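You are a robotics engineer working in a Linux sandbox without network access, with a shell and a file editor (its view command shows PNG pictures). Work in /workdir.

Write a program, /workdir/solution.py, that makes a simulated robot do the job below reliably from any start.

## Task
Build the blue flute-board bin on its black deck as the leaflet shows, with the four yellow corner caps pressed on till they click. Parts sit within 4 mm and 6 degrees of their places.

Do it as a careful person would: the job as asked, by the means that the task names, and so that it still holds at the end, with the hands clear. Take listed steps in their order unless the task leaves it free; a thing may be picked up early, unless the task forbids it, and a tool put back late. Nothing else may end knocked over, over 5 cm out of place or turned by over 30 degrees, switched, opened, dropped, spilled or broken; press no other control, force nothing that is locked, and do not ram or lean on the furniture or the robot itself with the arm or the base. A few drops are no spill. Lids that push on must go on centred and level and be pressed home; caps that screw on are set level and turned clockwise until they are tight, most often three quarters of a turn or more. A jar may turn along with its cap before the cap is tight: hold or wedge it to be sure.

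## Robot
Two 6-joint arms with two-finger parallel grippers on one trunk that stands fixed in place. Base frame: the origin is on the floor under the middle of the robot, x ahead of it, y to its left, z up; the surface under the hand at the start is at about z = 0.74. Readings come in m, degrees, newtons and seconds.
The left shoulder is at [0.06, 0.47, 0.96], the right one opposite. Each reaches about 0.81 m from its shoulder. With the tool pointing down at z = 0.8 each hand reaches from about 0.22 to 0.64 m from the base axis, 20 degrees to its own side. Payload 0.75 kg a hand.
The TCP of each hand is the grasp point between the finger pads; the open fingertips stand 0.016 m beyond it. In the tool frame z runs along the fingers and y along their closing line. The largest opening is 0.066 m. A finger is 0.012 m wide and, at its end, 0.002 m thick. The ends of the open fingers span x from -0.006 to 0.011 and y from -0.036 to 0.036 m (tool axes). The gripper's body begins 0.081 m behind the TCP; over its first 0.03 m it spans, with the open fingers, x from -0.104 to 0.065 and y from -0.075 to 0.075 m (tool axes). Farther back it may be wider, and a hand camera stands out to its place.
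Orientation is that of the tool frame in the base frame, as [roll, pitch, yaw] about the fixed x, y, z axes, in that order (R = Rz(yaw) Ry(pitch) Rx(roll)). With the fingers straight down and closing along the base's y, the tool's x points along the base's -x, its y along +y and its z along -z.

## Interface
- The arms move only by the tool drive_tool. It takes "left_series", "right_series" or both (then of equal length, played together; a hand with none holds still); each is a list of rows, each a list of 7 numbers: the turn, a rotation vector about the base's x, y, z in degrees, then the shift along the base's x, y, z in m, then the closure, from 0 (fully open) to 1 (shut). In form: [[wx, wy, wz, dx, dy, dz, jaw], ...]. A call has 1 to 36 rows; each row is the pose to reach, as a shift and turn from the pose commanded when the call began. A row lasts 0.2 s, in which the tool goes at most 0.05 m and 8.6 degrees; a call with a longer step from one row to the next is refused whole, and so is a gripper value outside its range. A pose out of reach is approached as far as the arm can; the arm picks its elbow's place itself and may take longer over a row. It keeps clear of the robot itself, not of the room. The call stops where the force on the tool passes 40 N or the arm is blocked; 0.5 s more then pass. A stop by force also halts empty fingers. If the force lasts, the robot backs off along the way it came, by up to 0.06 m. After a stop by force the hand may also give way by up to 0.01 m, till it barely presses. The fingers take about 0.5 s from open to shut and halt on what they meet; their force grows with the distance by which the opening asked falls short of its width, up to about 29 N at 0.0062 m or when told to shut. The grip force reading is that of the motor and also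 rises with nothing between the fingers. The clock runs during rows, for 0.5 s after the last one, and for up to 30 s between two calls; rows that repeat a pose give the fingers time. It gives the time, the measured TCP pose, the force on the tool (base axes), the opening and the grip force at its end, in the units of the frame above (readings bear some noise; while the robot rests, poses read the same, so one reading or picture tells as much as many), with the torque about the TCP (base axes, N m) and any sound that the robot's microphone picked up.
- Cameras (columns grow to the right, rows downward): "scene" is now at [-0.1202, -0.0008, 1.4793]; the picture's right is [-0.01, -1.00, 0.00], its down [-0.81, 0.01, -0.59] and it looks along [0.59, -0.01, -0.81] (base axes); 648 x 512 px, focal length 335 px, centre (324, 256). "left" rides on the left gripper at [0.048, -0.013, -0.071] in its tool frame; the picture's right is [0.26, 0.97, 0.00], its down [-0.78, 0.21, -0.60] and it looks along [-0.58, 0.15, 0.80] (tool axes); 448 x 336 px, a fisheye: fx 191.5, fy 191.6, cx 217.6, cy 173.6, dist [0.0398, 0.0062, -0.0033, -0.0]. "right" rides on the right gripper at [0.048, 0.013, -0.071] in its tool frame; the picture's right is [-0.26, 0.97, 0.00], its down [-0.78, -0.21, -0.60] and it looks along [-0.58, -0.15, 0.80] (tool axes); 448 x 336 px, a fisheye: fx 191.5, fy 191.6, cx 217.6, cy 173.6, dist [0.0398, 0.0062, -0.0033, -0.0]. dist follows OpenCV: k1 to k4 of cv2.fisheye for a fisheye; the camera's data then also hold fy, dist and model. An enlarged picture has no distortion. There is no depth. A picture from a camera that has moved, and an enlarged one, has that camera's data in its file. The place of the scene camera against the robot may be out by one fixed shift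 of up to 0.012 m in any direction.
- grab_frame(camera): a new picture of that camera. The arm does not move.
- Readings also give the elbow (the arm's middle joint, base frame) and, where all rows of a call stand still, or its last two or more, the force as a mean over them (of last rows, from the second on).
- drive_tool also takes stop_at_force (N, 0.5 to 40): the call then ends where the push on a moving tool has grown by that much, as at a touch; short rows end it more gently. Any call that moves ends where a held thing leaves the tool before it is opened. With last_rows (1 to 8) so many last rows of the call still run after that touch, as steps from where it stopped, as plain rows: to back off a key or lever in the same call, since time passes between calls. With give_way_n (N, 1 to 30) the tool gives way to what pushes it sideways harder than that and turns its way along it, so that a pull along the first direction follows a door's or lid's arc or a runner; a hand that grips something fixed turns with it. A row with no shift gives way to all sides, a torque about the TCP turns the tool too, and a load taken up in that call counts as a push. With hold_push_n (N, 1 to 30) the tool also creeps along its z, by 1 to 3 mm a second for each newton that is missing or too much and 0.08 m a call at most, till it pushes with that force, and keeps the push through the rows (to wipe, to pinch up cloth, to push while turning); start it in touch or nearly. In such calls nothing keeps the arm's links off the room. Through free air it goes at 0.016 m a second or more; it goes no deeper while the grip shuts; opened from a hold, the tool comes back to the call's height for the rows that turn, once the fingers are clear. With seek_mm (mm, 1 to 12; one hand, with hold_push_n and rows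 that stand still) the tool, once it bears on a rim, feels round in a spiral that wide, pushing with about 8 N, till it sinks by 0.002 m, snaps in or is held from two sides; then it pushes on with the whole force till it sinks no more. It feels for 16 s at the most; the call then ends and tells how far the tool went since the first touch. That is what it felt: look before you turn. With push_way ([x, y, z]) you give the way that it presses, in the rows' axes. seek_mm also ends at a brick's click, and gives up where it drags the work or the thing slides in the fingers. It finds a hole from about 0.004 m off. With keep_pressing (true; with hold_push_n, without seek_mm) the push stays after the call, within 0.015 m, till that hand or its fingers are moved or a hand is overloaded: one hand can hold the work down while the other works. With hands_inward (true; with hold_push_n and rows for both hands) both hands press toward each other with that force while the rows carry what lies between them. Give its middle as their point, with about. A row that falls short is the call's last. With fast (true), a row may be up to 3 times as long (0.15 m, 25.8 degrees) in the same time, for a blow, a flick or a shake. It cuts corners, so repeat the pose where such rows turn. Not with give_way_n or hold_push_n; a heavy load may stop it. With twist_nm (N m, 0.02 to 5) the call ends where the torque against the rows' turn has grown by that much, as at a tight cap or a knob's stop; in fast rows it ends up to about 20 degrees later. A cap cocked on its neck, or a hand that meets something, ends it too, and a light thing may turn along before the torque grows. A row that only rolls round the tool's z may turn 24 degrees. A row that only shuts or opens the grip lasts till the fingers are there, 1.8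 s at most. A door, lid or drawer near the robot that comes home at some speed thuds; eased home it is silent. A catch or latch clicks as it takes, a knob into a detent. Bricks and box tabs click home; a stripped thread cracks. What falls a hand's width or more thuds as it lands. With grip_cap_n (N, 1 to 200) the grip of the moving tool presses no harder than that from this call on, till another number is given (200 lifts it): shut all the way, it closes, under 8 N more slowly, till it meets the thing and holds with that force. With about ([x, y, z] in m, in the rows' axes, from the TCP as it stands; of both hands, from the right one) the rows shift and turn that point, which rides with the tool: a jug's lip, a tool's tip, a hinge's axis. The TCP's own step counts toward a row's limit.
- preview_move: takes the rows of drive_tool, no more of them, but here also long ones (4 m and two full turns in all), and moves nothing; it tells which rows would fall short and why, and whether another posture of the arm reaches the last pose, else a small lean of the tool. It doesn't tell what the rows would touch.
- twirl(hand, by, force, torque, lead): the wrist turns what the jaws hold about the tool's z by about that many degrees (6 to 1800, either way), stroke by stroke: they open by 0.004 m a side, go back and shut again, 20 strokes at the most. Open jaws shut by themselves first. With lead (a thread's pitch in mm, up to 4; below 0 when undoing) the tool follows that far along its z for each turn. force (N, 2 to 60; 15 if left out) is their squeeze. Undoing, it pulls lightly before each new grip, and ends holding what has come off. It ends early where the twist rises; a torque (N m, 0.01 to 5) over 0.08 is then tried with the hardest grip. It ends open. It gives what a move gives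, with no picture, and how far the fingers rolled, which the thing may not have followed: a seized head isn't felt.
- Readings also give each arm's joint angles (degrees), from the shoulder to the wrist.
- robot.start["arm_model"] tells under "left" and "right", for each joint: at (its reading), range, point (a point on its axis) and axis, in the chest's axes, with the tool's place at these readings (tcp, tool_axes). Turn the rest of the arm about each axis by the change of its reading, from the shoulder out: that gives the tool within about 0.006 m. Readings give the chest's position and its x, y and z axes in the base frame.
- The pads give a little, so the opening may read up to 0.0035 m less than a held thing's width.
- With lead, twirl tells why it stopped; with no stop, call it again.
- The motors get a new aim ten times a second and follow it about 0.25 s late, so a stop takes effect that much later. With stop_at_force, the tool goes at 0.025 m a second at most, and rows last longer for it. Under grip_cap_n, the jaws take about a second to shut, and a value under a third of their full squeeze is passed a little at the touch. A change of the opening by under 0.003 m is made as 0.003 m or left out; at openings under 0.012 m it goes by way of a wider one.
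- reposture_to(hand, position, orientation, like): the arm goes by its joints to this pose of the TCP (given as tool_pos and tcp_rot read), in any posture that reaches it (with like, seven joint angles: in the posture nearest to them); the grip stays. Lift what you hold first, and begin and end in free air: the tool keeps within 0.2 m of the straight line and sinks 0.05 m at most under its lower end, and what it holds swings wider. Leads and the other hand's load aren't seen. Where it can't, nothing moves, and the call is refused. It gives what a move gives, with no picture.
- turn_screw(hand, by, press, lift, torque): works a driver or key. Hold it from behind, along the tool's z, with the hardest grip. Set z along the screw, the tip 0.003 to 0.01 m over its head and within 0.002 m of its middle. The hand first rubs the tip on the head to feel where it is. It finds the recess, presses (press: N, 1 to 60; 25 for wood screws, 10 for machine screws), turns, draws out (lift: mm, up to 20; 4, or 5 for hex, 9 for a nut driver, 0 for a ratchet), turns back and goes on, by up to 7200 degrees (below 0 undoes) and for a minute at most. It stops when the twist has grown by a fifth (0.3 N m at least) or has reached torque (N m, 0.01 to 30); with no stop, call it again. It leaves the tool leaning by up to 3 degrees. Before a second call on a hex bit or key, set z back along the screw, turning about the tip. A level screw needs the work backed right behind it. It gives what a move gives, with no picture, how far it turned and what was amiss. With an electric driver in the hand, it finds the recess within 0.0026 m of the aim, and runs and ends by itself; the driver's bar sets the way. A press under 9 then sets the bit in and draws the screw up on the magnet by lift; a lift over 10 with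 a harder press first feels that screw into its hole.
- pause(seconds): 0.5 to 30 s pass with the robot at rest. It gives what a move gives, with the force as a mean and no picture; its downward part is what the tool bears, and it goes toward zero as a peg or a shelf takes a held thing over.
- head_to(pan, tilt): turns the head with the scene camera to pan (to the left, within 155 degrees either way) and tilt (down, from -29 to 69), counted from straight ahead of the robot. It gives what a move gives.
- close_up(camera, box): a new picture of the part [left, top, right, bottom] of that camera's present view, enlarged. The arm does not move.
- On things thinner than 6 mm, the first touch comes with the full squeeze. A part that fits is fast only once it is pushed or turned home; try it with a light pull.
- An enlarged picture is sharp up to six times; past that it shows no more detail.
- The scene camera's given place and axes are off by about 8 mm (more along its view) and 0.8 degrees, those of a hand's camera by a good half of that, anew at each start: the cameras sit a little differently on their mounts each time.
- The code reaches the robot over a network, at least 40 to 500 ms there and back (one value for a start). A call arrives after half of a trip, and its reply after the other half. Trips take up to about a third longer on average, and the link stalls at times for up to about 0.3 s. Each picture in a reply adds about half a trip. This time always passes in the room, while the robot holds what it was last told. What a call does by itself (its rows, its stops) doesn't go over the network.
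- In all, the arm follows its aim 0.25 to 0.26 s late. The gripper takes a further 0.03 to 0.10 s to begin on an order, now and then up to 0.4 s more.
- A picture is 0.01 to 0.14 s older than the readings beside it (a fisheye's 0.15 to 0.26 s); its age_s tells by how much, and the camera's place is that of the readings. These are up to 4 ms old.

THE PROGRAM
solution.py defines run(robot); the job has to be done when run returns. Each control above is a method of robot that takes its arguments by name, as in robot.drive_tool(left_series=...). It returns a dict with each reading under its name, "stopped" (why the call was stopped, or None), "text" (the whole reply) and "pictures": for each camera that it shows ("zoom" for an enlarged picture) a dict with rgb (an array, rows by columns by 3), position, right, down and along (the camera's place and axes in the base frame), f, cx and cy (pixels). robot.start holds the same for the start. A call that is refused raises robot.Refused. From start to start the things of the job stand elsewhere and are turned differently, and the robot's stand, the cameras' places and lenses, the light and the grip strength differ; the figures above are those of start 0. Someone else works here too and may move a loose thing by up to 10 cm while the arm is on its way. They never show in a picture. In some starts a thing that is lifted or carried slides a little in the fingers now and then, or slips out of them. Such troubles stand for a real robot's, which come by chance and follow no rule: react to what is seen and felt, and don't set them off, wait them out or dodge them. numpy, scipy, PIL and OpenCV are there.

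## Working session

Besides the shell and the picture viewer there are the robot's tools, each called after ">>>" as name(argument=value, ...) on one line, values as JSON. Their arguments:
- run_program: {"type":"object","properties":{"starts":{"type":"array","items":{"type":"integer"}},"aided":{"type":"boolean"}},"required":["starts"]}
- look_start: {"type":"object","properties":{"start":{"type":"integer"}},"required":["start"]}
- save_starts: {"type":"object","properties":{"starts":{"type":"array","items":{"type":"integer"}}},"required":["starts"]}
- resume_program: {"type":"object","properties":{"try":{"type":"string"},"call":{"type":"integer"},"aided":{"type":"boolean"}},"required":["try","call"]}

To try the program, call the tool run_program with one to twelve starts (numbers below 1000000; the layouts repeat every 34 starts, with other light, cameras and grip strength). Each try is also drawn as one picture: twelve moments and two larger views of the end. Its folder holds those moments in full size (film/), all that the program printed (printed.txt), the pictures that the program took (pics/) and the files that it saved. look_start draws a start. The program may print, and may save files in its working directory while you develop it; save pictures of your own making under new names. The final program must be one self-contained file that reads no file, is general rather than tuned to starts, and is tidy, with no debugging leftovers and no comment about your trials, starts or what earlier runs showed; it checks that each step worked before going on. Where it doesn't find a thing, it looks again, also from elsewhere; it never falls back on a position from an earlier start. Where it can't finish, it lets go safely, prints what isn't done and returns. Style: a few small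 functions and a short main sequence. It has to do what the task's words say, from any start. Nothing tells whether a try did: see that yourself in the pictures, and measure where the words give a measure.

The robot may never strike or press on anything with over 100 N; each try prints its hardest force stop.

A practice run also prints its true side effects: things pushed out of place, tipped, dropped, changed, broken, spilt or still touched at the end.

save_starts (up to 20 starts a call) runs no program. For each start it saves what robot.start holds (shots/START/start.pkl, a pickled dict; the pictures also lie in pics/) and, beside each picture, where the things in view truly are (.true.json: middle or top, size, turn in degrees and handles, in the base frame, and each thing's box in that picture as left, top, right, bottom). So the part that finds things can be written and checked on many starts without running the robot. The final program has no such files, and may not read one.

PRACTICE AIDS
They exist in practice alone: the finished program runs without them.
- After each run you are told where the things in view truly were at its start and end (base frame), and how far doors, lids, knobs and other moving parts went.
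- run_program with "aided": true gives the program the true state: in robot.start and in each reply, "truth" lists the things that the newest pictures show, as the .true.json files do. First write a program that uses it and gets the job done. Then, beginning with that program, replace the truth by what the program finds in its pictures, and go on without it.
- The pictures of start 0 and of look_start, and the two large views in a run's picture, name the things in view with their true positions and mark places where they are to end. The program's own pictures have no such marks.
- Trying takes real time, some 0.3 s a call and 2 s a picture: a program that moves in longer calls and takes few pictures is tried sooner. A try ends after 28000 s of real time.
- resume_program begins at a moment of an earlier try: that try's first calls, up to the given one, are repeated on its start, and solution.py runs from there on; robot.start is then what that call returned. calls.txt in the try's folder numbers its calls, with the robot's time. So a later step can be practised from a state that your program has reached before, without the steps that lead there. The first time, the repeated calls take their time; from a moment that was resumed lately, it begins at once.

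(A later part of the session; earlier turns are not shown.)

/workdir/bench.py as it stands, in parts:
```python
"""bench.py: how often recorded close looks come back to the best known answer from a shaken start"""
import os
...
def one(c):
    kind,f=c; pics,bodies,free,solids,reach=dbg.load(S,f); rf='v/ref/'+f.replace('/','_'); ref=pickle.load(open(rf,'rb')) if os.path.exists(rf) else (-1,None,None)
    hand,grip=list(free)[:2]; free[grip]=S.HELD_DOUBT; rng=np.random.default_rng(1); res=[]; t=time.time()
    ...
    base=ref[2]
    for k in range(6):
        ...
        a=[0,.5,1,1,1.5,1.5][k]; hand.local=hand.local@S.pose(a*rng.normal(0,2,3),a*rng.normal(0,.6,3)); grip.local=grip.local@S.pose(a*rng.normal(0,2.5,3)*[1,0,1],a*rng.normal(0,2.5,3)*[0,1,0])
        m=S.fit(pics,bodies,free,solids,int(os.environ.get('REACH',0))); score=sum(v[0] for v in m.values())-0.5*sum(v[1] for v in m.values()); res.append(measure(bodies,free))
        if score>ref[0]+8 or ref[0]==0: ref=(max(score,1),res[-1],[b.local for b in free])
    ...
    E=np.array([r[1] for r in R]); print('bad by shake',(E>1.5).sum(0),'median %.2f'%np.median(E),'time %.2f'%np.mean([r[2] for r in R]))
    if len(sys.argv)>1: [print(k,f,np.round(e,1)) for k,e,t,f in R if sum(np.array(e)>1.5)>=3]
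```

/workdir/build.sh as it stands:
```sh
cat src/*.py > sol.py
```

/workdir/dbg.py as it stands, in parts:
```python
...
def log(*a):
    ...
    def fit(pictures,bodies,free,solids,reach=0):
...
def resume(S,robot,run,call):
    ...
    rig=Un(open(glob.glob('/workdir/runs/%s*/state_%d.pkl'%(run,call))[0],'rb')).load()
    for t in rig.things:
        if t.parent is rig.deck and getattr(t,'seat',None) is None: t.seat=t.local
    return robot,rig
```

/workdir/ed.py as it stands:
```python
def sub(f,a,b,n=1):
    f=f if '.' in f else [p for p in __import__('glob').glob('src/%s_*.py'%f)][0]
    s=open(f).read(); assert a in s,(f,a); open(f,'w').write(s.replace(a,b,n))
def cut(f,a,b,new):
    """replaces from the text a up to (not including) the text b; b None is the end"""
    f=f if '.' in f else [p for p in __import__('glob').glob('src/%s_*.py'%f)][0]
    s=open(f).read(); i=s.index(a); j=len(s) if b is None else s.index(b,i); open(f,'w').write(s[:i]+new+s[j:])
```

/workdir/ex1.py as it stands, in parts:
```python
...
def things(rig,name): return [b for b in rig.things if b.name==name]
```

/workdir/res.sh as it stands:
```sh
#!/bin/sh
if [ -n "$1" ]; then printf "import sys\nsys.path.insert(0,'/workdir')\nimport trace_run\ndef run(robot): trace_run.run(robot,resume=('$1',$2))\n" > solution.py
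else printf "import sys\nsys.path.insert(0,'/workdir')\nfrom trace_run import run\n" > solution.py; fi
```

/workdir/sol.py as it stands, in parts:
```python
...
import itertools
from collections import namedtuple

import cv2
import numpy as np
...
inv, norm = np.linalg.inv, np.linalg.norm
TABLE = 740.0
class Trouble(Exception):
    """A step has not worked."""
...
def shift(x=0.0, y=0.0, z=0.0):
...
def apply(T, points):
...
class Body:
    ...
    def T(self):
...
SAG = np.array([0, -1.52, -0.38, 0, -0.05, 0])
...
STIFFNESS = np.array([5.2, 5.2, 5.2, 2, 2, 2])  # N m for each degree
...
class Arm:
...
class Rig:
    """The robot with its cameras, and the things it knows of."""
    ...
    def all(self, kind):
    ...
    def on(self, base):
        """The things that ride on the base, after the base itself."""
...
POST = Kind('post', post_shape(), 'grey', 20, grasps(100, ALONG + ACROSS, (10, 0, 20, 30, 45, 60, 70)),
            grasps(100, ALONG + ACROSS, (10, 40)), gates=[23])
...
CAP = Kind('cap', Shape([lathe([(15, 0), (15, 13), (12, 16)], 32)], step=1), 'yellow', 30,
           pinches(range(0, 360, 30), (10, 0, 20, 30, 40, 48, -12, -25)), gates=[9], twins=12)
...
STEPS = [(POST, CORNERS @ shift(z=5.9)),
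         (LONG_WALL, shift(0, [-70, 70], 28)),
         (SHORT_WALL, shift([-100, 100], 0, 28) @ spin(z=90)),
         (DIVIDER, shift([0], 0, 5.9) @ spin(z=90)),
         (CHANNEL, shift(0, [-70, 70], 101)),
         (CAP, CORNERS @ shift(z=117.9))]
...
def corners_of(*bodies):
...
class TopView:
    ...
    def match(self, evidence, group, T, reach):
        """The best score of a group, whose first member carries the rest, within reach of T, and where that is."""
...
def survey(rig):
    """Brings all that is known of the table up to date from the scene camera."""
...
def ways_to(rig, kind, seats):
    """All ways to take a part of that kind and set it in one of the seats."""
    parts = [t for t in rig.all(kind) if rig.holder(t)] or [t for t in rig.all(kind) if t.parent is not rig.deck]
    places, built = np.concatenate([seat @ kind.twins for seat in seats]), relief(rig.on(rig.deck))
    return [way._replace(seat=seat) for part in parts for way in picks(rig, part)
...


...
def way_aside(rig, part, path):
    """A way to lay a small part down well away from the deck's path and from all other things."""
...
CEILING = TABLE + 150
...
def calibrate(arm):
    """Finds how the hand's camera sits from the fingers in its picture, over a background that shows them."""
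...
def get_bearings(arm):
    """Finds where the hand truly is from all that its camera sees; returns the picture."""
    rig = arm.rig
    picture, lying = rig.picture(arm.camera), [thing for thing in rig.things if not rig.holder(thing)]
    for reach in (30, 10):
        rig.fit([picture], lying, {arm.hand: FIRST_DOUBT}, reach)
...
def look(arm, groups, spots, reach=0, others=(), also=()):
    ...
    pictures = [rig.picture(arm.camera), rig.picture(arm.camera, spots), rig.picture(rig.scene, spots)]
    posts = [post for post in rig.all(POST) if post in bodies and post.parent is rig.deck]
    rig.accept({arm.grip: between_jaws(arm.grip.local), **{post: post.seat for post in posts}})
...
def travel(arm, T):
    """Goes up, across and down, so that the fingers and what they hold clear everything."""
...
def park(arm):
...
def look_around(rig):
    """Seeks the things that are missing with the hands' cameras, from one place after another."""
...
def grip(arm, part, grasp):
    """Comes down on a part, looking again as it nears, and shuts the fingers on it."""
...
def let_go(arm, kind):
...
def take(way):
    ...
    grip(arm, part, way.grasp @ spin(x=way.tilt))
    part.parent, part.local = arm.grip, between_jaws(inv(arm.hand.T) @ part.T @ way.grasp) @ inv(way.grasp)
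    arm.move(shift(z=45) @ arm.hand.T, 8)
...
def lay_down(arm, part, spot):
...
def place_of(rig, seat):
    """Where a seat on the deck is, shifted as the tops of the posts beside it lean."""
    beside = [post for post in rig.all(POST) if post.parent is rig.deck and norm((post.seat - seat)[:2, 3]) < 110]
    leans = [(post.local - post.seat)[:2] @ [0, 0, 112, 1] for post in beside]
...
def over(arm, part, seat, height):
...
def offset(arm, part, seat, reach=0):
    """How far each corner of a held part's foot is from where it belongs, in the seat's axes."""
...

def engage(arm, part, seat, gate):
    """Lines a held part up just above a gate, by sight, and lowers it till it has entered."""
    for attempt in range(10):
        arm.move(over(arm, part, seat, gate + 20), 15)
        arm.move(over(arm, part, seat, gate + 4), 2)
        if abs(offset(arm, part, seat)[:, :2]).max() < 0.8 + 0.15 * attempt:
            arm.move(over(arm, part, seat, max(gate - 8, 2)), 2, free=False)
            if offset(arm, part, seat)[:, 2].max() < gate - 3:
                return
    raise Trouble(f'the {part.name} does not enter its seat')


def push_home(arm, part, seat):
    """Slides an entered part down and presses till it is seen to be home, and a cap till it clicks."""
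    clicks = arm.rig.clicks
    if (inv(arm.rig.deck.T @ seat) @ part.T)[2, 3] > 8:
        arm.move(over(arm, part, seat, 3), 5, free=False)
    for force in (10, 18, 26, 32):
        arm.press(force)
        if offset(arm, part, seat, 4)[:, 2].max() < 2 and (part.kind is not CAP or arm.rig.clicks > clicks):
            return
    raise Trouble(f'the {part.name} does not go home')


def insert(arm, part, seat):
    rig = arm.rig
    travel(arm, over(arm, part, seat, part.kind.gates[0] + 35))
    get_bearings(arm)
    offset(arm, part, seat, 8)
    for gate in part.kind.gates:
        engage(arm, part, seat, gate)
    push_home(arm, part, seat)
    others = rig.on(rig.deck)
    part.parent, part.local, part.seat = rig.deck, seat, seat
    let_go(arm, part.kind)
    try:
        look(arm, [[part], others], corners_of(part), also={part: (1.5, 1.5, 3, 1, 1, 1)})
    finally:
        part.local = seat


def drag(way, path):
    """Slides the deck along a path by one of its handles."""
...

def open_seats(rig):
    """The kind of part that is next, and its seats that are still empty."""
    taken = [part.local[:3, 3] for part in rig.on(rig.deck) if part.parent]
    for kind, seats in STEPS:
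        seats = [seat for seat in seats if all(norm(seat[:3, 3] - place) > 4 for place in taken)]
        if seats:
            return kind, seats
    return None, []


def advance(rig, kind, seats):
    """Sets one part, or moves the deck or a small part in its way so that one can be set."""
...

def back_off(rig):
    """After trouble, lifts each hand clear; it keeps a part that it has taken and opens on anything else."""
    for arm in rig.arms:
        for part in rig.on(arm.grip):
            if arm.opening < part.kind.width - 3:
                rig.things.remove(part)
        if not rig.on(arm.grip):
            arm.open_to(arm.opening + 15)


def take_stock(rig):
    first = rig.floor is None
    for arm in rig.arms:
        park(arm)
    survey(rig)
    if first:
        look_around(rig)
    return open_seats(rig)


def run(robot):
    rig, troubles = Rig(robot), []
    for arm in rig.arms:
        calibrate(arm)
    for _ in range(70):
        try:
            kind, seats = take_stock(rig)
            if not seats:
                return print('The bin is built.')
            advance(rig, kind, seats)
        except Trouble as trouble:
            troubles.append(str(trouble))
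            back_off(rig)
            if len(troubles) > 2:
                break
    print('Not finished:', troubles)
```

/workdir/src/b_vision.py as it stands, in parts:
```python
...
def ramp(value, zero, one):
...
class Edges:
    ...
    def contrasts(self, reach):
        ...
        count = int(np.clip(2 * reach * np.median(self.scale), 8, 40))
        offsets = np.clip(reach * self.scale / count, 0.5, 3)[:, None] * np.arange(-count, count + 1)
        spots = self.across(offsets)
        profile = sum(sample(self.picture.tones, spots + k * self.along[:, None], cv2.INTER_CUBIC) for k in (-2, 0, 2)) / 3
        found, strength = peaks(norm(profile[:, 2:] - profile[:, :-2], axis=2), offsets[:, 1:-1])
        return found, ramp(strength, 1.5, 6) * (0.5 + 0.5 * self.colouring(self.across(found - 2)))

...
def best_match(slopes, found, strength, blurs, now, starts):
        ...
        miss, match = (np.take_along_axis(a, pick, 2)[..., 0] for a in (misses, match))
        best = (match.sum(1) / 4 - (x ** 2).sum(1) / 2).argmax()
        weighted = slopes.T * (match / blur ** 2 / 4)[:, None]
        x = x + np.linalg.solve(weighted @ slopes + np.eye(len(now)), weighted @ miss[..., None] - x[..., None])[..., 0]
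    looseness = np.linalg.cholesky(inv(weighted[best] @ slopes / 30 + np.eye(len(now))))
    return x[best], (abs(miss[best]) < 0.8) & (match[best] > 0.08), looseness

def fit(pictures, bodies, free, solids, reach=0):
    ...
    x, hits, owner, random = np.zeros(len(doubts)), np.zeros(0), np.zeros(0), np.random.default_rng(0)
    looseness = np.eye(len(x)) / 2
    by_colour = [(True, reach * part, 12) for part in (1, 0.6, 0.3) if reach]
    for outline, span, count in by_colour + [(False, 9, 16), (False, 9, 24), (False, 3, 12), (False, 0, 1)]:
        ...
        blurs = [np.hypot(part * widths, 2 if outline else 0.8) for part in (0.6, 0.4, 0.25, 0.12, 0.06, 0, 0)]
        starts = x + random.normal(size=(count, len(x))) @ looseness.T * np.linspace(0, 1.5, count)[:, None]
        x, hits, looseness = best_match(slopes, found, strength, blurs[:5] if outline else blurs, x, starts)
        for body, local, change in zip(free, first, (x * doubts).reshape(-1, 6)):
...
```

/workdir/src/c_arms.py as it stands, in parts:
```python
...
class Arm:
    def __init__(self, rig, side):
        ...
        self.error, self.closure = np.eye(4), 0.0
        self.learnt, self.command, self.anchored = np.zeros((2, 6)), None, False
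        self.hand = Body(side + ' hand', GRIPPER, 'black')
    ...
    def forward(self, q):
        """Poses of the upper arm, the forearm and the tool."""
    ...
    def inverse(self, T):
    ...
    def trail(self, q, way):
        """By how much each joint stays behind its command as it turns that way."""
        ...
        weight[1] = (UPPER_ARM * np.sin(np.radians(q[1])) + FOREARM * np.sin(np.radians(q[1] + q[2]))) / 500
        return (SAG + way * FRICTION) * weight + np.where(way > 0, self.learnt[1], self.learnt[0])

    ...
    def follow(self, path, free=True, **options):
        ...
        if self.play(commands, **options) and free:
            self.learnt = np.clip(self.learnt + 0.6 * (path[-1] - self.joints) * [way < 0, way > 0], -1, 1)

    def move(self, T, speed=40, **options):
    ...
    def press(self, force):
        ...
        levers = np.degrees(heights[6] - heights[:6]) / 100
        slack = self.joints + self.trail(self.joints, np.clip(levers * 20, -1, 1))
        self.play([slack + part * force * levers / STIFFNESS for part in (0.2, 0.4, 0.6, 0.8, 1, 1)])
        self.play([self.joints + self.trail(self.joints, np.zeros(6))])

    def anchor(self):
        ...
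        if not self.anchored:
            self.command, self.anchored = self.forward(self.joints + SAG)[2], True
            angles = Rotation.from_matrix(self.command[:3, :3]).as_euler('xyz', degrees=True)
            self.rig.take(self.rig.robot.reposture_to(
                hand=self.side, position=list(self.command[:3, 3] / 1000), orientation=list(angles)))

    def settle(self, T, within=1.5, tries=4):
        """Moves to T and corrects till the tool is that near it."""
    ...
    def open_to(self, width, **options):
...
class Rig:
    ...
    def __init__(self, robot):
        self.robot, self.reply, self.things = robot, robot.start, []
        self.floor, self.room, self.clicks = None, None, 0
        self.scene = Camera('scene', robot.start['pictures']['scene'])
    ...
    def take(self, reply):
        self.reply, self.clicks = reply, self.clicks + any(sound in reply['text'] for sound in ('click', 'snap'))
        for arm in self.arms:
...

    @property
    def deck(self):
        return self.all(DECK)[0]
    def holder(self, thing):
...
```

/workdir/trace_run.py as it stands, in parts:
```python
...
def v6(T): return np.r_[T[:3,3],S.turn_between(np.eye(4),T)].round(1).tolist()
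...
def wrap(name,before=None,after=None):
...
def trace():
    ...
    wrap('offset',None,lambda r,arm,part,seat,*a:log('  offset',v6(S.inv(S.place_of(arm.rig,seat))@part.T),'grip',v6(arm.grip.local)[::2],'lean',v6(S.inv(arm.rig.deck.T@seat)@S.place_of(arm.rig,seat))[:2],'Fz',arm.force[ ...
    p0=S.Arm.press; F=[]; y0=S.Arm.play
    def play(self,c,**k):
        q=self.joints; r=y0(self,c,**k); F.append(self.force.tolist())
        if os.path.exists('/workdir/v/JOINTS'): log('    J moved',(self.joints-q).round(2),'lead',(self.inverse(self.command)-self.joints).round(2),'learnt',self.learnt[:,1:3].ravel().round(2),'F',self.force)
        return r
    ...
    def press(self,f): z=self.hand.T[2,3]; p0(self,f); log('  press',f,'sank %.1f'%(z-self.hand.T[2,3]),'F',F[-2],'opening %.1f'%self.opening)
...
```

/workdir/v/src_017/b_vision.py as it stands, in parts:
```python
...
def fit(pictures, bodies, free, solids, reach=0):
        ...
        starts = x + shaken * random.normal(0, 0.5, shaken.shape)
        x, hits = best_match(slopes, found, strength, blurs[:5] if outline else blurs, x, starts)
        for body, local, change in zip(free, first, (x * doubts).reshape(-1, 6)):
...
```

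```bash
cd /workdir && rm -f v/JOINTS && cat v/bench_runs.txt; python - <<'EOF'
from ed import *
sub('c',"""        slack = self.joints + self.trail(self.joints, np.clip(levers * 20, -1, 1))
        self.play([slack + part * force * levers / STIFFNESS for part in (0.2, 0.4, 0.6, 0.8, 1, 1)])
        self.play([self.joints + self.trail(self.joints, np.zeros(6))])""",
"""        lead, slack = self.inverse(self.command) - self.joints, self.joints + self.trail(self.joints, np.clip(levers * 20, -1, 1))
        if self.play([slack + part * force * levers / STIFFNESS for part in (0.2, 0.4, 0.6, 0.8, 1, 1)]):
            self.play([self.joints + lead])""")
sub('c',"self.learnt, self.command, self.anchored = np.zeros((2, 6)), None, False","self.learnt, self.command, self.anchored = np.zeros(6), None, False")
sub('c',"* weight + np.where(way > 0, self.learnt[1], self.learnt[0])","* weight + self.learnt")
sub('c',"self.learnt = np.clip(self.learnt + 0.6 * (path[-1] - self.joints) * [way < 0, way > 0], -1, 1)","self.learnt = np.clip(self.learnt + 0.5 * (path[-1] - self.joints) * abs(way), -1, 1)")
sub('trace_run.py',"self.learnt[:,1:3].ravel().round(2)","self.learnt[1:3].round(2)")
sub('dbg.py',"    for t in rig.things:\n        if t.parent is rig.deck and","    for a in rig.arms: a.learnt=np.zeros(6)\n    for t in rig.things:\n        if t.parent is rig.deck and")
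sub('bench.py',"        m=S.fit(pics,bodies,free,solids,int(","        if k>=4 and bodies[0].parent is grip: grip.local=base[1]@bodies[0].local@S.shift([5,-5][k-4]*(bodies[0].name not in ('cap','post')))@S.inv(bodies[0].local)\n        m=S.fit(pics,bodies,free,solids,int(")
EOF
sh build.sh; echo "023_start2 024_start2" >> v/bench_runs.txt; rm -rf v/ref; python bench.py; python bench.py v
```

```text
019_start1 019_start2 021_start2
cap-held 0/30 cap-pick 0/36 cap-seat 1/36 channel-held 10/24 channel-pick 7/36 channel-seat 14/36 deck-pick 2/36 divider-held 2/6 divider-pick 0/24 divider-seat 10/36 post-held 1/36 post-pick 4/36 post-seat 5/36 wall-held 11/24 wall-pick 0/36 wall-seat 12/36
bad by shake [ 6  7 27  5 17 17] median 0.04 time 0.37
cap-held 0/30 cap-pick 0/36 cap-seat 1/36 channel-held 8/24 channel-pick 6/36 channel-seat 12/36 deck-pick 2/36 divider-held 2/6 divider-pick 0/24 divider-seat 9/36 post-held 0/36 post-pick 2/36 post-seat 5/36 wall-held 8/24 wall-pick 0/36 wall-seat 9/36
bad by shake [ 2  2 29  2 15 14] median 0.05 time 0.30
channel-held runs/019_start2/ov/210.pkl [0.3 5.4 8.2 0.6 3.6 5.5]
channel-pick runs/023_start2/ov/003.pkl [2.7 2.6 0.  2.9 3.3 3.1]
channel-seat runs/023_start2/ov/009.pkl [2.2 1.  4.5 1.6 0.9 3.8]
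wall-held runs/019_start2/ov/130.pkl [0.4 0.5 5.7 1.5 5.9 2.2]
wall-seat runs/019_start2/ov/107.pkl [0.5 1.  5.9 0.5 5.6 5. ]
wall-seat runs/019_start2/ov/120.pkl [0.  0.  3.  0.1 3.9 2.9]
```

```bash
cd /workdir && cp src/b_vision.py v/b_0.py && python - <<'EOF'
from ed import *
sub('b',"""        offsets = np.clip(reach * self.scale / count, 0.5, 3)[:, None] * np.arange(-count, count + 1)
""","""        step = np.clip(reach * self.scale / count, 0.5, 3)[:, None]
        offsets = step * np.arange(-count, count + 1)
""")
sub('b',"ramp(strength, 1.5, 6) *","ramp(strength / np.tanh(0.8 * step), 4, 16) *")
EOF
sh build.sh; python bench.py; cp src/b_vision.py v/b_1.py; python - <<'EOF'
from ed import *
sub('b',"best = (match.sum(1) / 4 - (x ** 2).sum(1) / 2).argmax()","best = (match.sum(1) - (x ** 2).sum(1)).argmax()")
EOF
sh build.sh; python bench.py; cp src/b_vision.py v/b_2.py;  python - <<'EOF'
from ed import *
sub('b',"""    looseness = np.linalg.cholesky(inv(weighted[best] @ slopes / 30 + np.eye(len(now))))
    return x[best], (abs(miss[best]) < 0.8) & (match[best] > 0.08), looseness""","""    return x[best], (abs(miss[best]) < 0.8) & (match[best] > 0.08)""")
sub('b',"    looseness = np.eye(len(x)) / 2\n","")
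sub('b',"x, hits, looseness = best","x, hits = best")
sub('b',"        starts = x +","        coarse = slopes / (25 * scale[:, None] + 10)\n        looseness = np.linalg.cholesky(inv(coarse.T @ coarse + np.eye(len(x))))\n        starts = x +")
EOF
sh build.sh; python bench.py; cp src/b_vision.py v/b_3.py
```

```text
cap-held 0/30 cap-pick 0/36 cap-seat 1/36 channel-held 9/24 channel-pick 2/36 channel-seat 13/36 deck-pick 3/36 divider-held 2/6 divider-pick 0/24 divider-seat 9/36 post-held 0/36 post-pick 0/36 post-seat 10/36 wall-held 8/24 wall-pick 0/36 wall-seat 8/36
bad by shake [ 2  3 28  3 17 12] median 0.06 time 0.28
cap-held 0/30 cap-pick 0/36 cap-seat 1/36 channel-held 7/24 channel-pick 2/36 channel-seat 13/36 deck-pick 3/36 divider-held 2/6 divider-pick 0/24 divider-seat 9/36 post-held 0/36 post-pick 1/36 post-seat 10/36 wall-held 8/24 wall-pick 0/36 wall-seat 7/36
bad by shake [ 2  3 26  3 18 11] median 0.06 time 0.26
cap-held 0/30 cap-pick 0/36 cap-seat 0/36 channel-held 7/24 channel-pick 1/36 channel-seat 9/36 deck-pick 0/36 divider-held 2/6 divider-pick 0/24 divider-seat 1/36 post-held 0/36 post-pick 1/36 post-seat 6/36 wall-held 8/24 wall-pick 0/36 wall-seat 8/36
bad by shake [ 1  4 11  3 18  6] median 0.06 time 0.24
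```

```bash
cd /workdir && sed -i 's/if sum(np.array(e)>1.5)>=3/if sum(np.array(e)>1.5)>=1/' bench.py && python bench.py v
```

```text
cap-held 0/30 cap-pick 0/36 cap-seat 0/36 channel-held 7/24 channel-pick 1/36 channel-seat 9/36 deck-pick 0/36 divider-held 2/6 divider-pick 0/24 divider-seat 1/36 post-held 0/36 post-pick 1/36 post-seat 6/36 wall-held 8/24 wall-pick 0/36 wall-seat 8/36
bad by shake [ 1  4 11  3 18  6] median 0.06 time 0.23
channel-held runs/019_start2/ov/183.pkl [0.  0.2 4.5 0.2 3.2 1.4]
channel-held runs/019_start2/ov/210.pkl [0.4 5.  8.2 0.3 3.3 5.6]
channel-held runs/021_start2/ov/006.pkl [0.1 0.1 3.1 0.1 0.2 0.2]
channel-pick runs/023_start2/ov/003.pkl [0.9 0.8 0.6 0.8 3.1 0.1]
channel-seat runs/019_start2/ov/186.pkl [0.  0.  0.1 0.1 5.8 0.1]
channel-seat runs/019_start2/ov/197.pkl [0.  0.1 0.8 0.  5.2 6.1]
channel-seat runs/023_start2/ov/009.pkl [2.1 2.  2.6 2.  2.3 5.3]
divider-held runs/019_start2/ov/165.pkl [0.2 0.1 5.5 0.4 3.6 0.4]
divider-seat runs/019_start2/ov/168.pkl [0.  0.  0.2 0.  0.  7.4]
post-pick runs/019_start2/ov/061.pkl [0.1 0.1 0.1 0.1 1.5 0. ]
post-seat runs/019_start1/ov/062.pkl [ 0.   0.  11.5  2.1  2.1  0.1]
post-seat runs/019_start1/ov/080.pkl [0.1 2.3 0.1 2.3 2.3 0.1]
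wall-held runs/019_start2/ov/098.pkl [0.2 0.3 5.4 0.6 1.  1.3]
wall-held runs/019_start2/ov/115.pkl [0.  0.  3.4 0.2 4.2 0.2]
wall-held runs/019_start2/ov/130.pkl [0.4 0.5 5.7 1.5 5.9 2.2]
wall-held runs/019_start2/ov/150.pkl [0.2 0.1 5.5 0.3 4.  0.7]
wall-seat runs/019_start2/ov/101.pkl [0.2 0.3 0.2 0.2 7.7 0.1]
wall-seat runs/019_start2/ov/104.pkl [0.  0.1 0.7 0.  9.2 0.5]
wall-seat runs/019_start2/ov/107.pkl [0.5 2.1 5.9 0.5 5.7 5. ]
wall-seat runs/019_start2/ov/120.pkl [0.2 0.2 0.  0.2 3.8 0.2]
wall-seat runs/019_start2/ov/136.pkl [0.2 0.4 0.1 0.3 4.5 0. ]
```

```bash
cd /workdir && python ov.py 019_start2 101 107 197 x1.0 | cut -c1-300
```

```text
101 0.34s [('long wall', 0.92), ('deck', 0.84), ('post', 0.81), ('post', 0.52), ('post', 0.87), ('post', 0.88)] [('left hand', [-0.7, 0.7, 0.7, 0.1, 0.1, -0.1]), ('grip', [-0.8, -0.3, -0.4, -0.0, 0.3, 0.1]), ('deck', [0.1, -0.1, -0.1, -0.0, -0.3, 0.0])]
107 0.33s [('long wall', 0.88), ('deck', 0.72), ('post', 0.76), ('post', 0.79), ('post', 0.0), ('post', 0.81)] [('left hand', [0.3, 0.9, -0.6, -0.5, -0.5, -1.1]), ('grip', [-0.1, -0.1, -0.5, 0.1, 0.3, 0.1]), ('deck', [-0.5, 0.1, 0.1, -0.1, 0.0, -0.1])]
197 0.22s [('channel', 0.85), ('deck', 0.7), ('divider', 0.83), ('short wall', 0.82), ('short wall', 0.85), ('long wall', 0.85), ('long wall', 0.68), ('post', 0.29), ('post', 0.86), ('post', 0.5), ('post', 0.0)] [('right hand', [-0.0, -0.5, 0.4, 0.1, -0.1, -0.0]), ('grip', [-0.0, -0.0, 0.0, -0.0, 0.
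```

View /workdir/v/m.png

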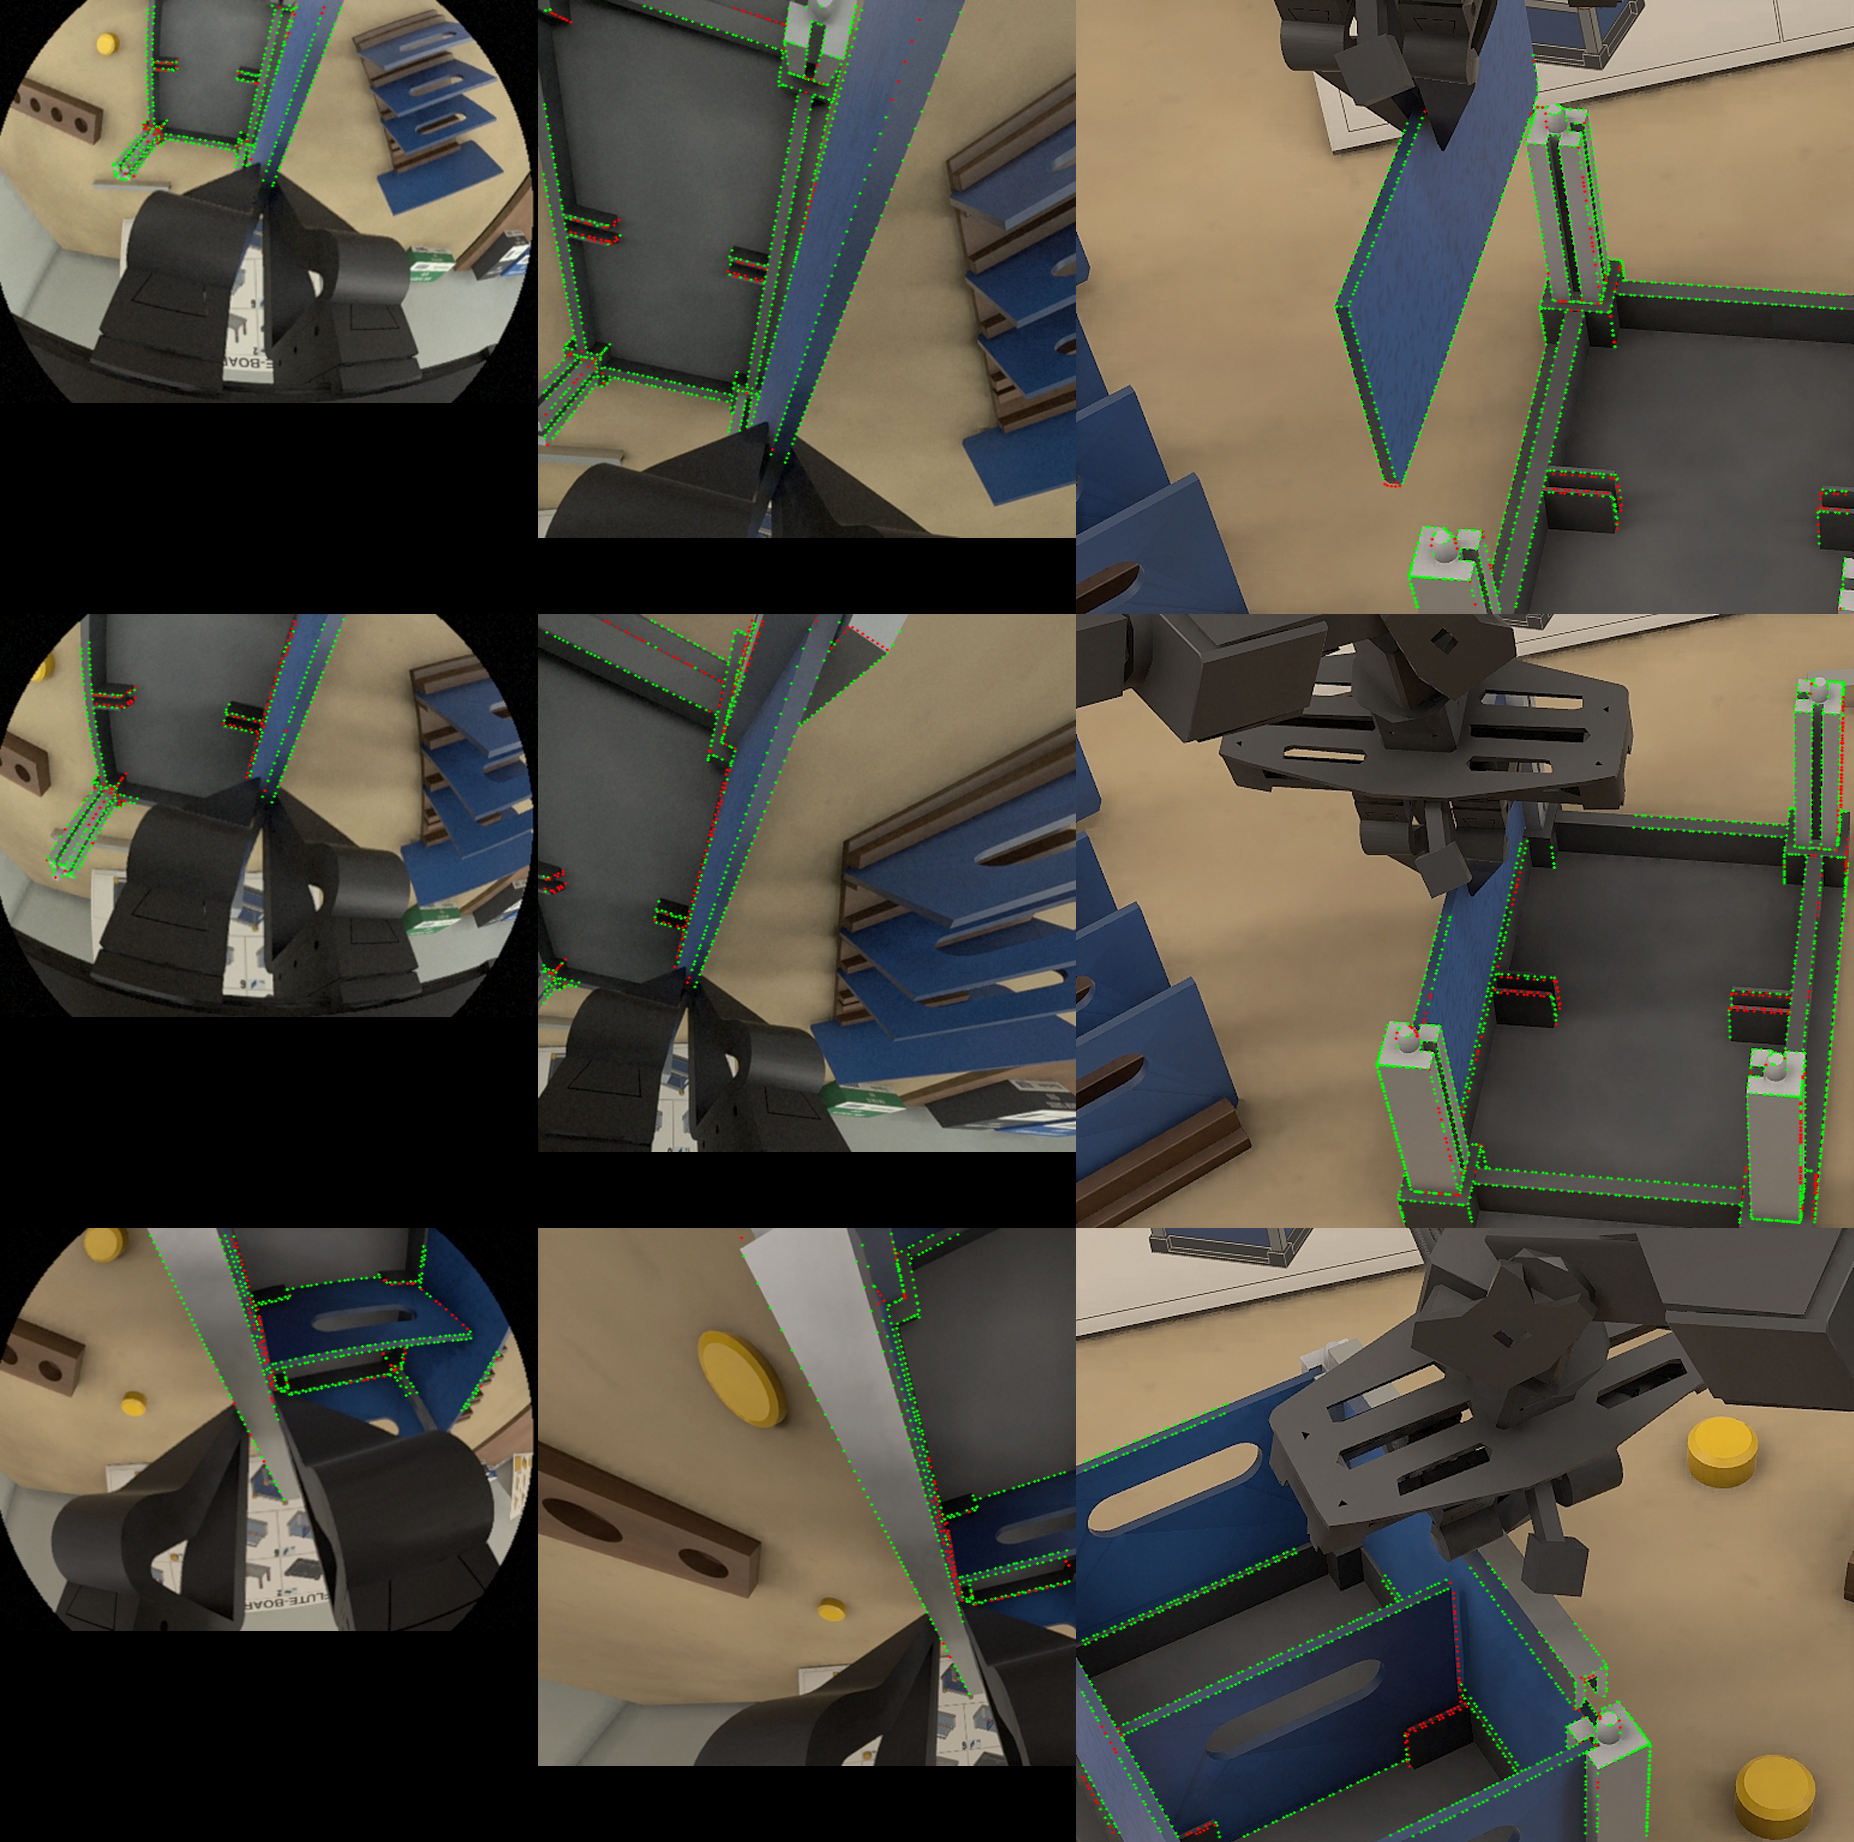

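```bash
cd /workdir && REACH=5 python bench.py; REACH=8 python bench.py v
```

```text
cap-held 0/30 cap-pick 0/36 cap-seat 0/36 channel-held 6/24 channel-pick 3/36 channel-seat 9/36 deck-pick 0/36 divider-held 1/6 divider-pick 0/24 divider-seat 4/36 post-held 0/36 post-pick 5/36 post-seat 2/36 wall-held 5/24 wall-pick 0/36 wall-seat 7/36
bad by shake [ 1  3 13  2 14  9] median 0.06 time 0.34
cap-held 0/30 cap-pick 0/36 cap-seat 0/36 channel-held 6/24 channel-pick 2/36 channel-seat 7/36 deck-pick 0/36 divider-held 1/6 divider-pick 0/24 divider-seat 4/36 post-held 0/36 post-pick 5/36 post-seat 3/36 wall-held 7/24 wall-pick 0/36 wall-seat 7/36
bad by shake [ 2  3 11  3 14  9] median 0.06 time 0.36
channel-held runs/019_start2/ov/183.pkl [0.  0.2 4.5 0.2 3.2 1.4]
channel-held runs/019_start2/ov/210.pkl [1.1 5.4 8.2 0.9 4.6 5.4]
channel-pick runs/023_start2/ov/003.pkl [0.9 0.8 0.6 0.8 3.6 1.9]
channel-seat runs/019_start2/ov/186.pkl [0.  0.  0.1 0.1 6.  0.1]
channel-seat runs/019_start2/ov/197.pkl [0.4 0.3 0.1 0.8 6.  0.7]
channel-seat runs/023_start2/ov/009.pkl [2.4 1.5 4.6 1.7 1.9 4.4]
divider-held runs/019_start2/ov/165.pkl [0.2 0.1 5.5 0.4 0.5 0.4]
divider-seat runs/019_start2/ov/171.pkl [0.  0.  3.7 0.  0.  3.7]
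divider-seat runs/019_start2/ov/173.pkl [0.  0.  5.1 0.  0.  3.7]
post-pick runs/019_start2/ov/061.pkl [1.5 1.5 0.1 1.5 1.5 1.5]
post-seat runs/019_start1/ov/080.pkl [0.1 2.3 0.1 0.2 2.2 1.6]
wall-held runs/019_start2/ov/098.pkl [0.2 0.4 5.4 0.6 1.1 1.3]
wall-held runs/019_start2/ov/115.pkl [0.  0.  0.5 0.2 4.2 0.2]
wall-held runs/019_start2/ov/130.pkl [0.4 0.5 5.7 1.5 5.8 2.2]
wall-held runs/019_start2/ov/150.pkl [0.2 0.1 5.5 0.3 0.5 0.7]
wall-seat runs/019_start2/ov/104.pkl [0.  0.1 0.7 0.  9.1 0.5]
wall-seat runs/019_start2/ov/107.pkl [0.6 1.  5.8 0.7 5.7 4.9]
wall-seat runs/019_start2/ov/120.pkl [0.2 0.2 3.1 0.2 3.8 0.3]
wall-seat runs/019_start2/ov/136.pkl [0.2 0.3 0.1 0.2 4.9 0. ]
```

```bash
cd /workdir && python - <<'EOF'
from ed import *
cut('h','def engage(','def drag(','''def engage(arm, part, seat, gate):
    """Lines a held part up just above a gate, by sight, and lowers it till it has entered."""
    for attempt in range(10):
        arm.move(over(arm, part, seat, gate + 20), 15)
        arm.move(over(arm, part, seat, gate + 4), 2)
        if abs(offset(arm, part, seat)[:, :2]).max() < 0.8 + 0.15 * attempt:
            arm.move(over(arm, part, seat, max(gate - 8, 2)), 2, free=False)
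            heights = offset(arm, part, seat)[:, 2]
            if heights.max() < gate - 3:
                return
            if np.ptp(heights) > 3:  # the end that is caught juts out farther than it seemed
                part.local = part.local @ shift(2 * np.sign(part.kind.foot[heights.argmax(), 0]))
    raise Trouble(f'the {part.name} does not enter its seat')


def push_home(arm, part, seat):
    """Slides an entered part down and presses till it is seen to be home or, if it is a cap, till it clicks."""
    if (inv(arm.rig.deck.T @ seat) @ part.T)[2, 3] > 8:
        arm.move(over(arm, part, seat, 3), 5, free=False)
    for force in (10, 15, 20, 26, 32):
        arm.press(force)
        if arm.rig.clicked if part.kind is CAP else offset(arm, part, seat, 4)[:, 2].max() < 2:
            return
    raise Trouble(f'the {part.name} does not go home')


def check_seated(arm, part):
    """Measures a part that has been let go in its seat; one that stands off it counts as not set."""
    rig, corners = arm.rig, part.shape.corners
    look(arm, [[part], [t for t in rig.on(rig.deck) if t is not part]], corners_of(part), also={part: (1.5, 1.5, 3, 1, 1, 1)})
    if norm(apply(part.local, corners) - apply(part.seat, corners), axis=1).max() > 4 and part.kind is not CAP:
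        part.seat = None
        raise Trouble(f'the {part.name} stands off its seat')
    part.local = part.seat


def insert(arm, part, seat):
    rig, near = arm.rig, part.kind.gates[0] + 35
    travel(arm, over(arm, part, seat, max(near, CEILING - TABLE - seat[2, 3])))
    get_bearings(arm)
    offset(arm, part, seat, 8)
    rig.clicked = False
    for gate in part.kind.gates:
        engage(arm, part, seat, gate)
    push_home(arm, part, seat)
    part.parent, part.local, part.seat = rig.deck, seat, seat
    let_go(arm, part.kind)
    check_seated(arm, part)


''')
sub('h',"    part.parent, part.local = arm.grip, between","    part.parent, part.seat, part.local = arm.grip, None, between")
sub('h',"posts = [post for post in rig.all(POST) if post in bodies and post.parent is rig.deck]","posts = [post for post in rig.seated(POST) if post in bodies]")
sub('h',"beside = [post for post in rig.all(POST) if post.parent is rig.deck and norm(","beside = [post for post in rig.seated(POST) if norm(")
sub('c',"self.floor, self.room, self.clicks = None, None, 0","self.floor, self.room, self.clicked = None, None, False")
sub('c',"self.reply, self.clicks = reply, self.clicks + any(","self.reply, self.clicked = reply, self.clicked or any(")
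sub('c',"""    @property
    def deck(self):""","""    def seated(self, kind):
        return [part for part in self.all(kind) if part.seat is not None]

    @property
    def deck(self):""")
sub('c',"""            self.command, self.anchored = self.forward(self.joints + SAG)[2], True
""","""            self.command = self.forward(self.joints + SAG)[2]
""")
sub('c',"""orientation=list(angles)))
""","""orientation=list(angles)))
            self.anchored = True
""")
sub('g',"""    parts = [t for t in rig.all(kind) if rig.holder(t)] or [t for t in rig.all(kind) if t.parent is not rig.deck]
""","""    parts = [t for t in rig.all(kind) if t.seat is None]
    parts = [t for t in parts if rig.holder(t)] or [t for t in parts if t.parent is rig.deck] or parts
""")
cut('i','def open_seats','def advance','''def open_seats(rig):
    """The kind of part that is next, and its seats that are still empty."""
    for kind, seats in STEPS:
        seats = [seat for seat in seats if all(norm((seat - part.seat)[:3, 3]) > 4 for part in rig.seated(kind))]
        if seats:
            return kind, seats
    return None, []


''')
cut('i','def back_off',None,'''def back_off(rig):
    """After trouble, each hand keeps a part that it still holds and opens on anything else."""
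    for arm in rig.arms:
        for part in rig.on(arm.grip):
            if arm.opening < part.kind.width - 3:
                rig.things.remove(part)
        if not rig.on(arm.grip):
            arm.open_to(arm.opening + 15 * (arm.closure == 1))


def take_stock(rig):
    first = rig.floor is None
    for arm in rig.arms:
        park(arm)
    survey(rig)
    if first:
        look_around(rig)
    return open_seats(rig)


def give_up(rig):
    """Sets down what the hands hold, takes them clear and tells what is left to do."""
    for arm in rig.arms:
        with suppress(Trouble, rig.robot.Refused):
            for part in rig.on(arm.grip):
                way = way_aside(rig, part, rig.deck.T[None])
                if way:
                    lay_down(arm, part, way.seat)
            park(arm)
    left = [f'{len(seats) - len(rig.seated(kind))} {kind.name}' for kind, seats in STEPS if len(seats) > len(rig.seated(kind))]
    print('Not finished. Still to be set:', ', '.join(left))


def run(robot):
    rig, troubles = Rig(robot), 0
    for arm in rig.arms:
        calibrate(arm)
    for _ in range(70):
        try:
            kind, seats = take_stock(rig)
            if not seats:
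                return print('The bin is built.')
            advance(rig, kind, seats)
        except (Trouble, robot.Refused) as trouble:
            print('Trouble:', trouble)
            back_off(rig)
            troubles += 1
            if troubles > 3:
                break
    give_up(rig)
''')
sub('a',"from collections import namedtuple\n","from collections import namedtuple\nfrom contextlib import suppress\n")
sub('h',"""    rig, near = arm.rig, part.kind.gates[0] + 35
    travel(arm, over(arm, part, seat, max(near, CEILING - TABLE - seat[2, 3])))
""","""    rig = arm.rig
    travel(arm, over(arm, part, seat, max(part.kind.gates[0] + 35, CEILING - TABLE - seat[2, 3])))
""")
sub('trace_run.py',"    p0=S.Arm.press;","""    wrap('let_go',lambda arm,kind:None)
    k0=S.look
    def look(arm,groups,*a,**k):
        k0(arm,groups,*a,**k)
        for p in k.get('also',()): log('  seated',v6(S.inv(p.seat)@p.local))
    S.look=look
    p0=S.Arm.press;""")
EOF
sh build.sh; ./res.sh; python t5.py 2>&1 | tail -15 | cut -c1-200
```

```text
Traceback (most recent call last):
  File "/workdir/t5.py", line 32, in <module>
    t=time.time(); SC.clear(); rig,first=replay(s); d=np.array(D[-16:]).reshape(4,4); p=np.sort(d+np.roll(d,-1,1),1)
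                                         ~~~~~~^^^
  File "/workdir/t5.py", line 21, in replay
    rig.take(parked); rig.shown=shown
    ~~~~~~~~^^^^^^^^
  File "/workdir/sol.py", line 578, in take
    self.reply, self.clicked = reply, self.clicked or any(sound in reply['text'] for sound in ('click', 'snap'))
                                      ^^^^^^^^^^^^
AttributeError: 'Rig' object has no attribute 'clicked'
```

```bash
cd /workdir && sed -i '0,/^def /s//S.Rig.clicked=False\ndef /' t5.py && python t5.py 2>&1 | tail -30 | cut -c1-200
```

```text
0 11s [] margins [0.07 0.07 0.07 0.08] ra0.77 de0.94 st0.79 ca0.84 ca0.80 ca0.80 ca0.42 ch0.81 ch0.73
      false ['ca0.22', 'ch0.60']
1 11s ['cap'] margins [0.07 0.07 0.07 0.07] ra0.79 de0.93 st0.83 ca0.83 ca0.80 ca0.80 ca0.22 ch0.79 ch0.71 ca0.22 ca0.52
      false ['ca0.23', 'ch0.33']
3 11s [] margins [0.07 0.06 0.07 0.06] ra0.78 de0.93 st0.82 ca0.85 ca0.82 ca0.80 ca0.79 ch0.74 ch0.68
      false ['ca0.22', 'ch0.41']
5 11s [] margins [0.07 0.07 0.06 0.06] ra0.74 de0.94 st0.82 ca0.85 ca0.81 ca0.82 ca0.82 ch0.79 ch0.74
      false ['ca0.22', 'ch0.25']
6 12s ['cap'] margins [0.06 0.07 0.07 0.07] ra0.62 de0.81 st0.82 ca0.85 ca0.80 ca0.80 ca0.23 ch0.81 ch0.61 ca0.23 ca0.75
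      DIFFERS ['channel(285,-16,-2) e[9.0, -0.0, -0.0] a-0 tilt0']
      false ['ca0.22', 'ch0.28']
8 10s [] margins [0.07 0.07 0.07 0.07] ra0.76 de0.94 st0.84 ca0.84 ca0.81 ca0.82 ca0.83 ch0.77 ch0.83
      false ['ca0.22', 'ch0.44']
9 11s [] margins [0.07 0.07 0.07 0.07] ra0.76 de0.92 st0.84 ca0.83 ca0.80 ca0.80 ca0.76 ch0.80 ch0.72
      false ['ca0.21', 'ch0.15']
12 11s [] margins [0.07 0.07 0.07 0.07] ra0.77 de0.90 st0.79 ca0.84 ca0.83 ca0.80 ca0.82 ch0.78 ch0.79
      false ['ca0.23', 'ch0.33']
16 12s [] margins [0.07 0.07 0.07 0.03] ra0.79 de0.91 st0.76 ca0.84 ca0.81 ca0.82 ca0.64 ch0.80 ch0.78
      DIFFERS ['post(535,-252,-2) e[-0.0, 2.0, 1.0] a-91 tilt0']
      false ['ca0.22', 'ch0.29']
17 11s [] margins [0.06 0.07 0.07 0.07] ra0.78 de0.92 st0.80 ca0.85 ca0.84 ca0.84 ca0.47 ch0.82 ch0.54
      DIFFERS ['channel(605,-88,-82) e[2.0, -16.0, -0.0] a0 tilt0']
      false ['ca0.22', 'ch0.25']
18 15s ['cap'] margins [0.06 0.07 0.07 0.07] ra0.68 de0.85 st0.72 ca0.84 ca0.80 ca0.83 ca0.36 ch0.82 ch0.75 ca0.36 ca0.23 ca0.00 ca0.40 ca0.41
      DIFFERS ['cap(658,-166,-176) e[4.0, -1.0, 0.0] a-0 tilt0']
      false ['ca0.22', 'ch0.58']
19 12s [] margins [0.06 0.06 0.07 0.06] ra0.79 de0.91 st0.78 ca0.85 ca0.82 ca0.82 ca0.79 ch0.72 ch0.68
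      false ['ca0.22', 'ch0.33']
```

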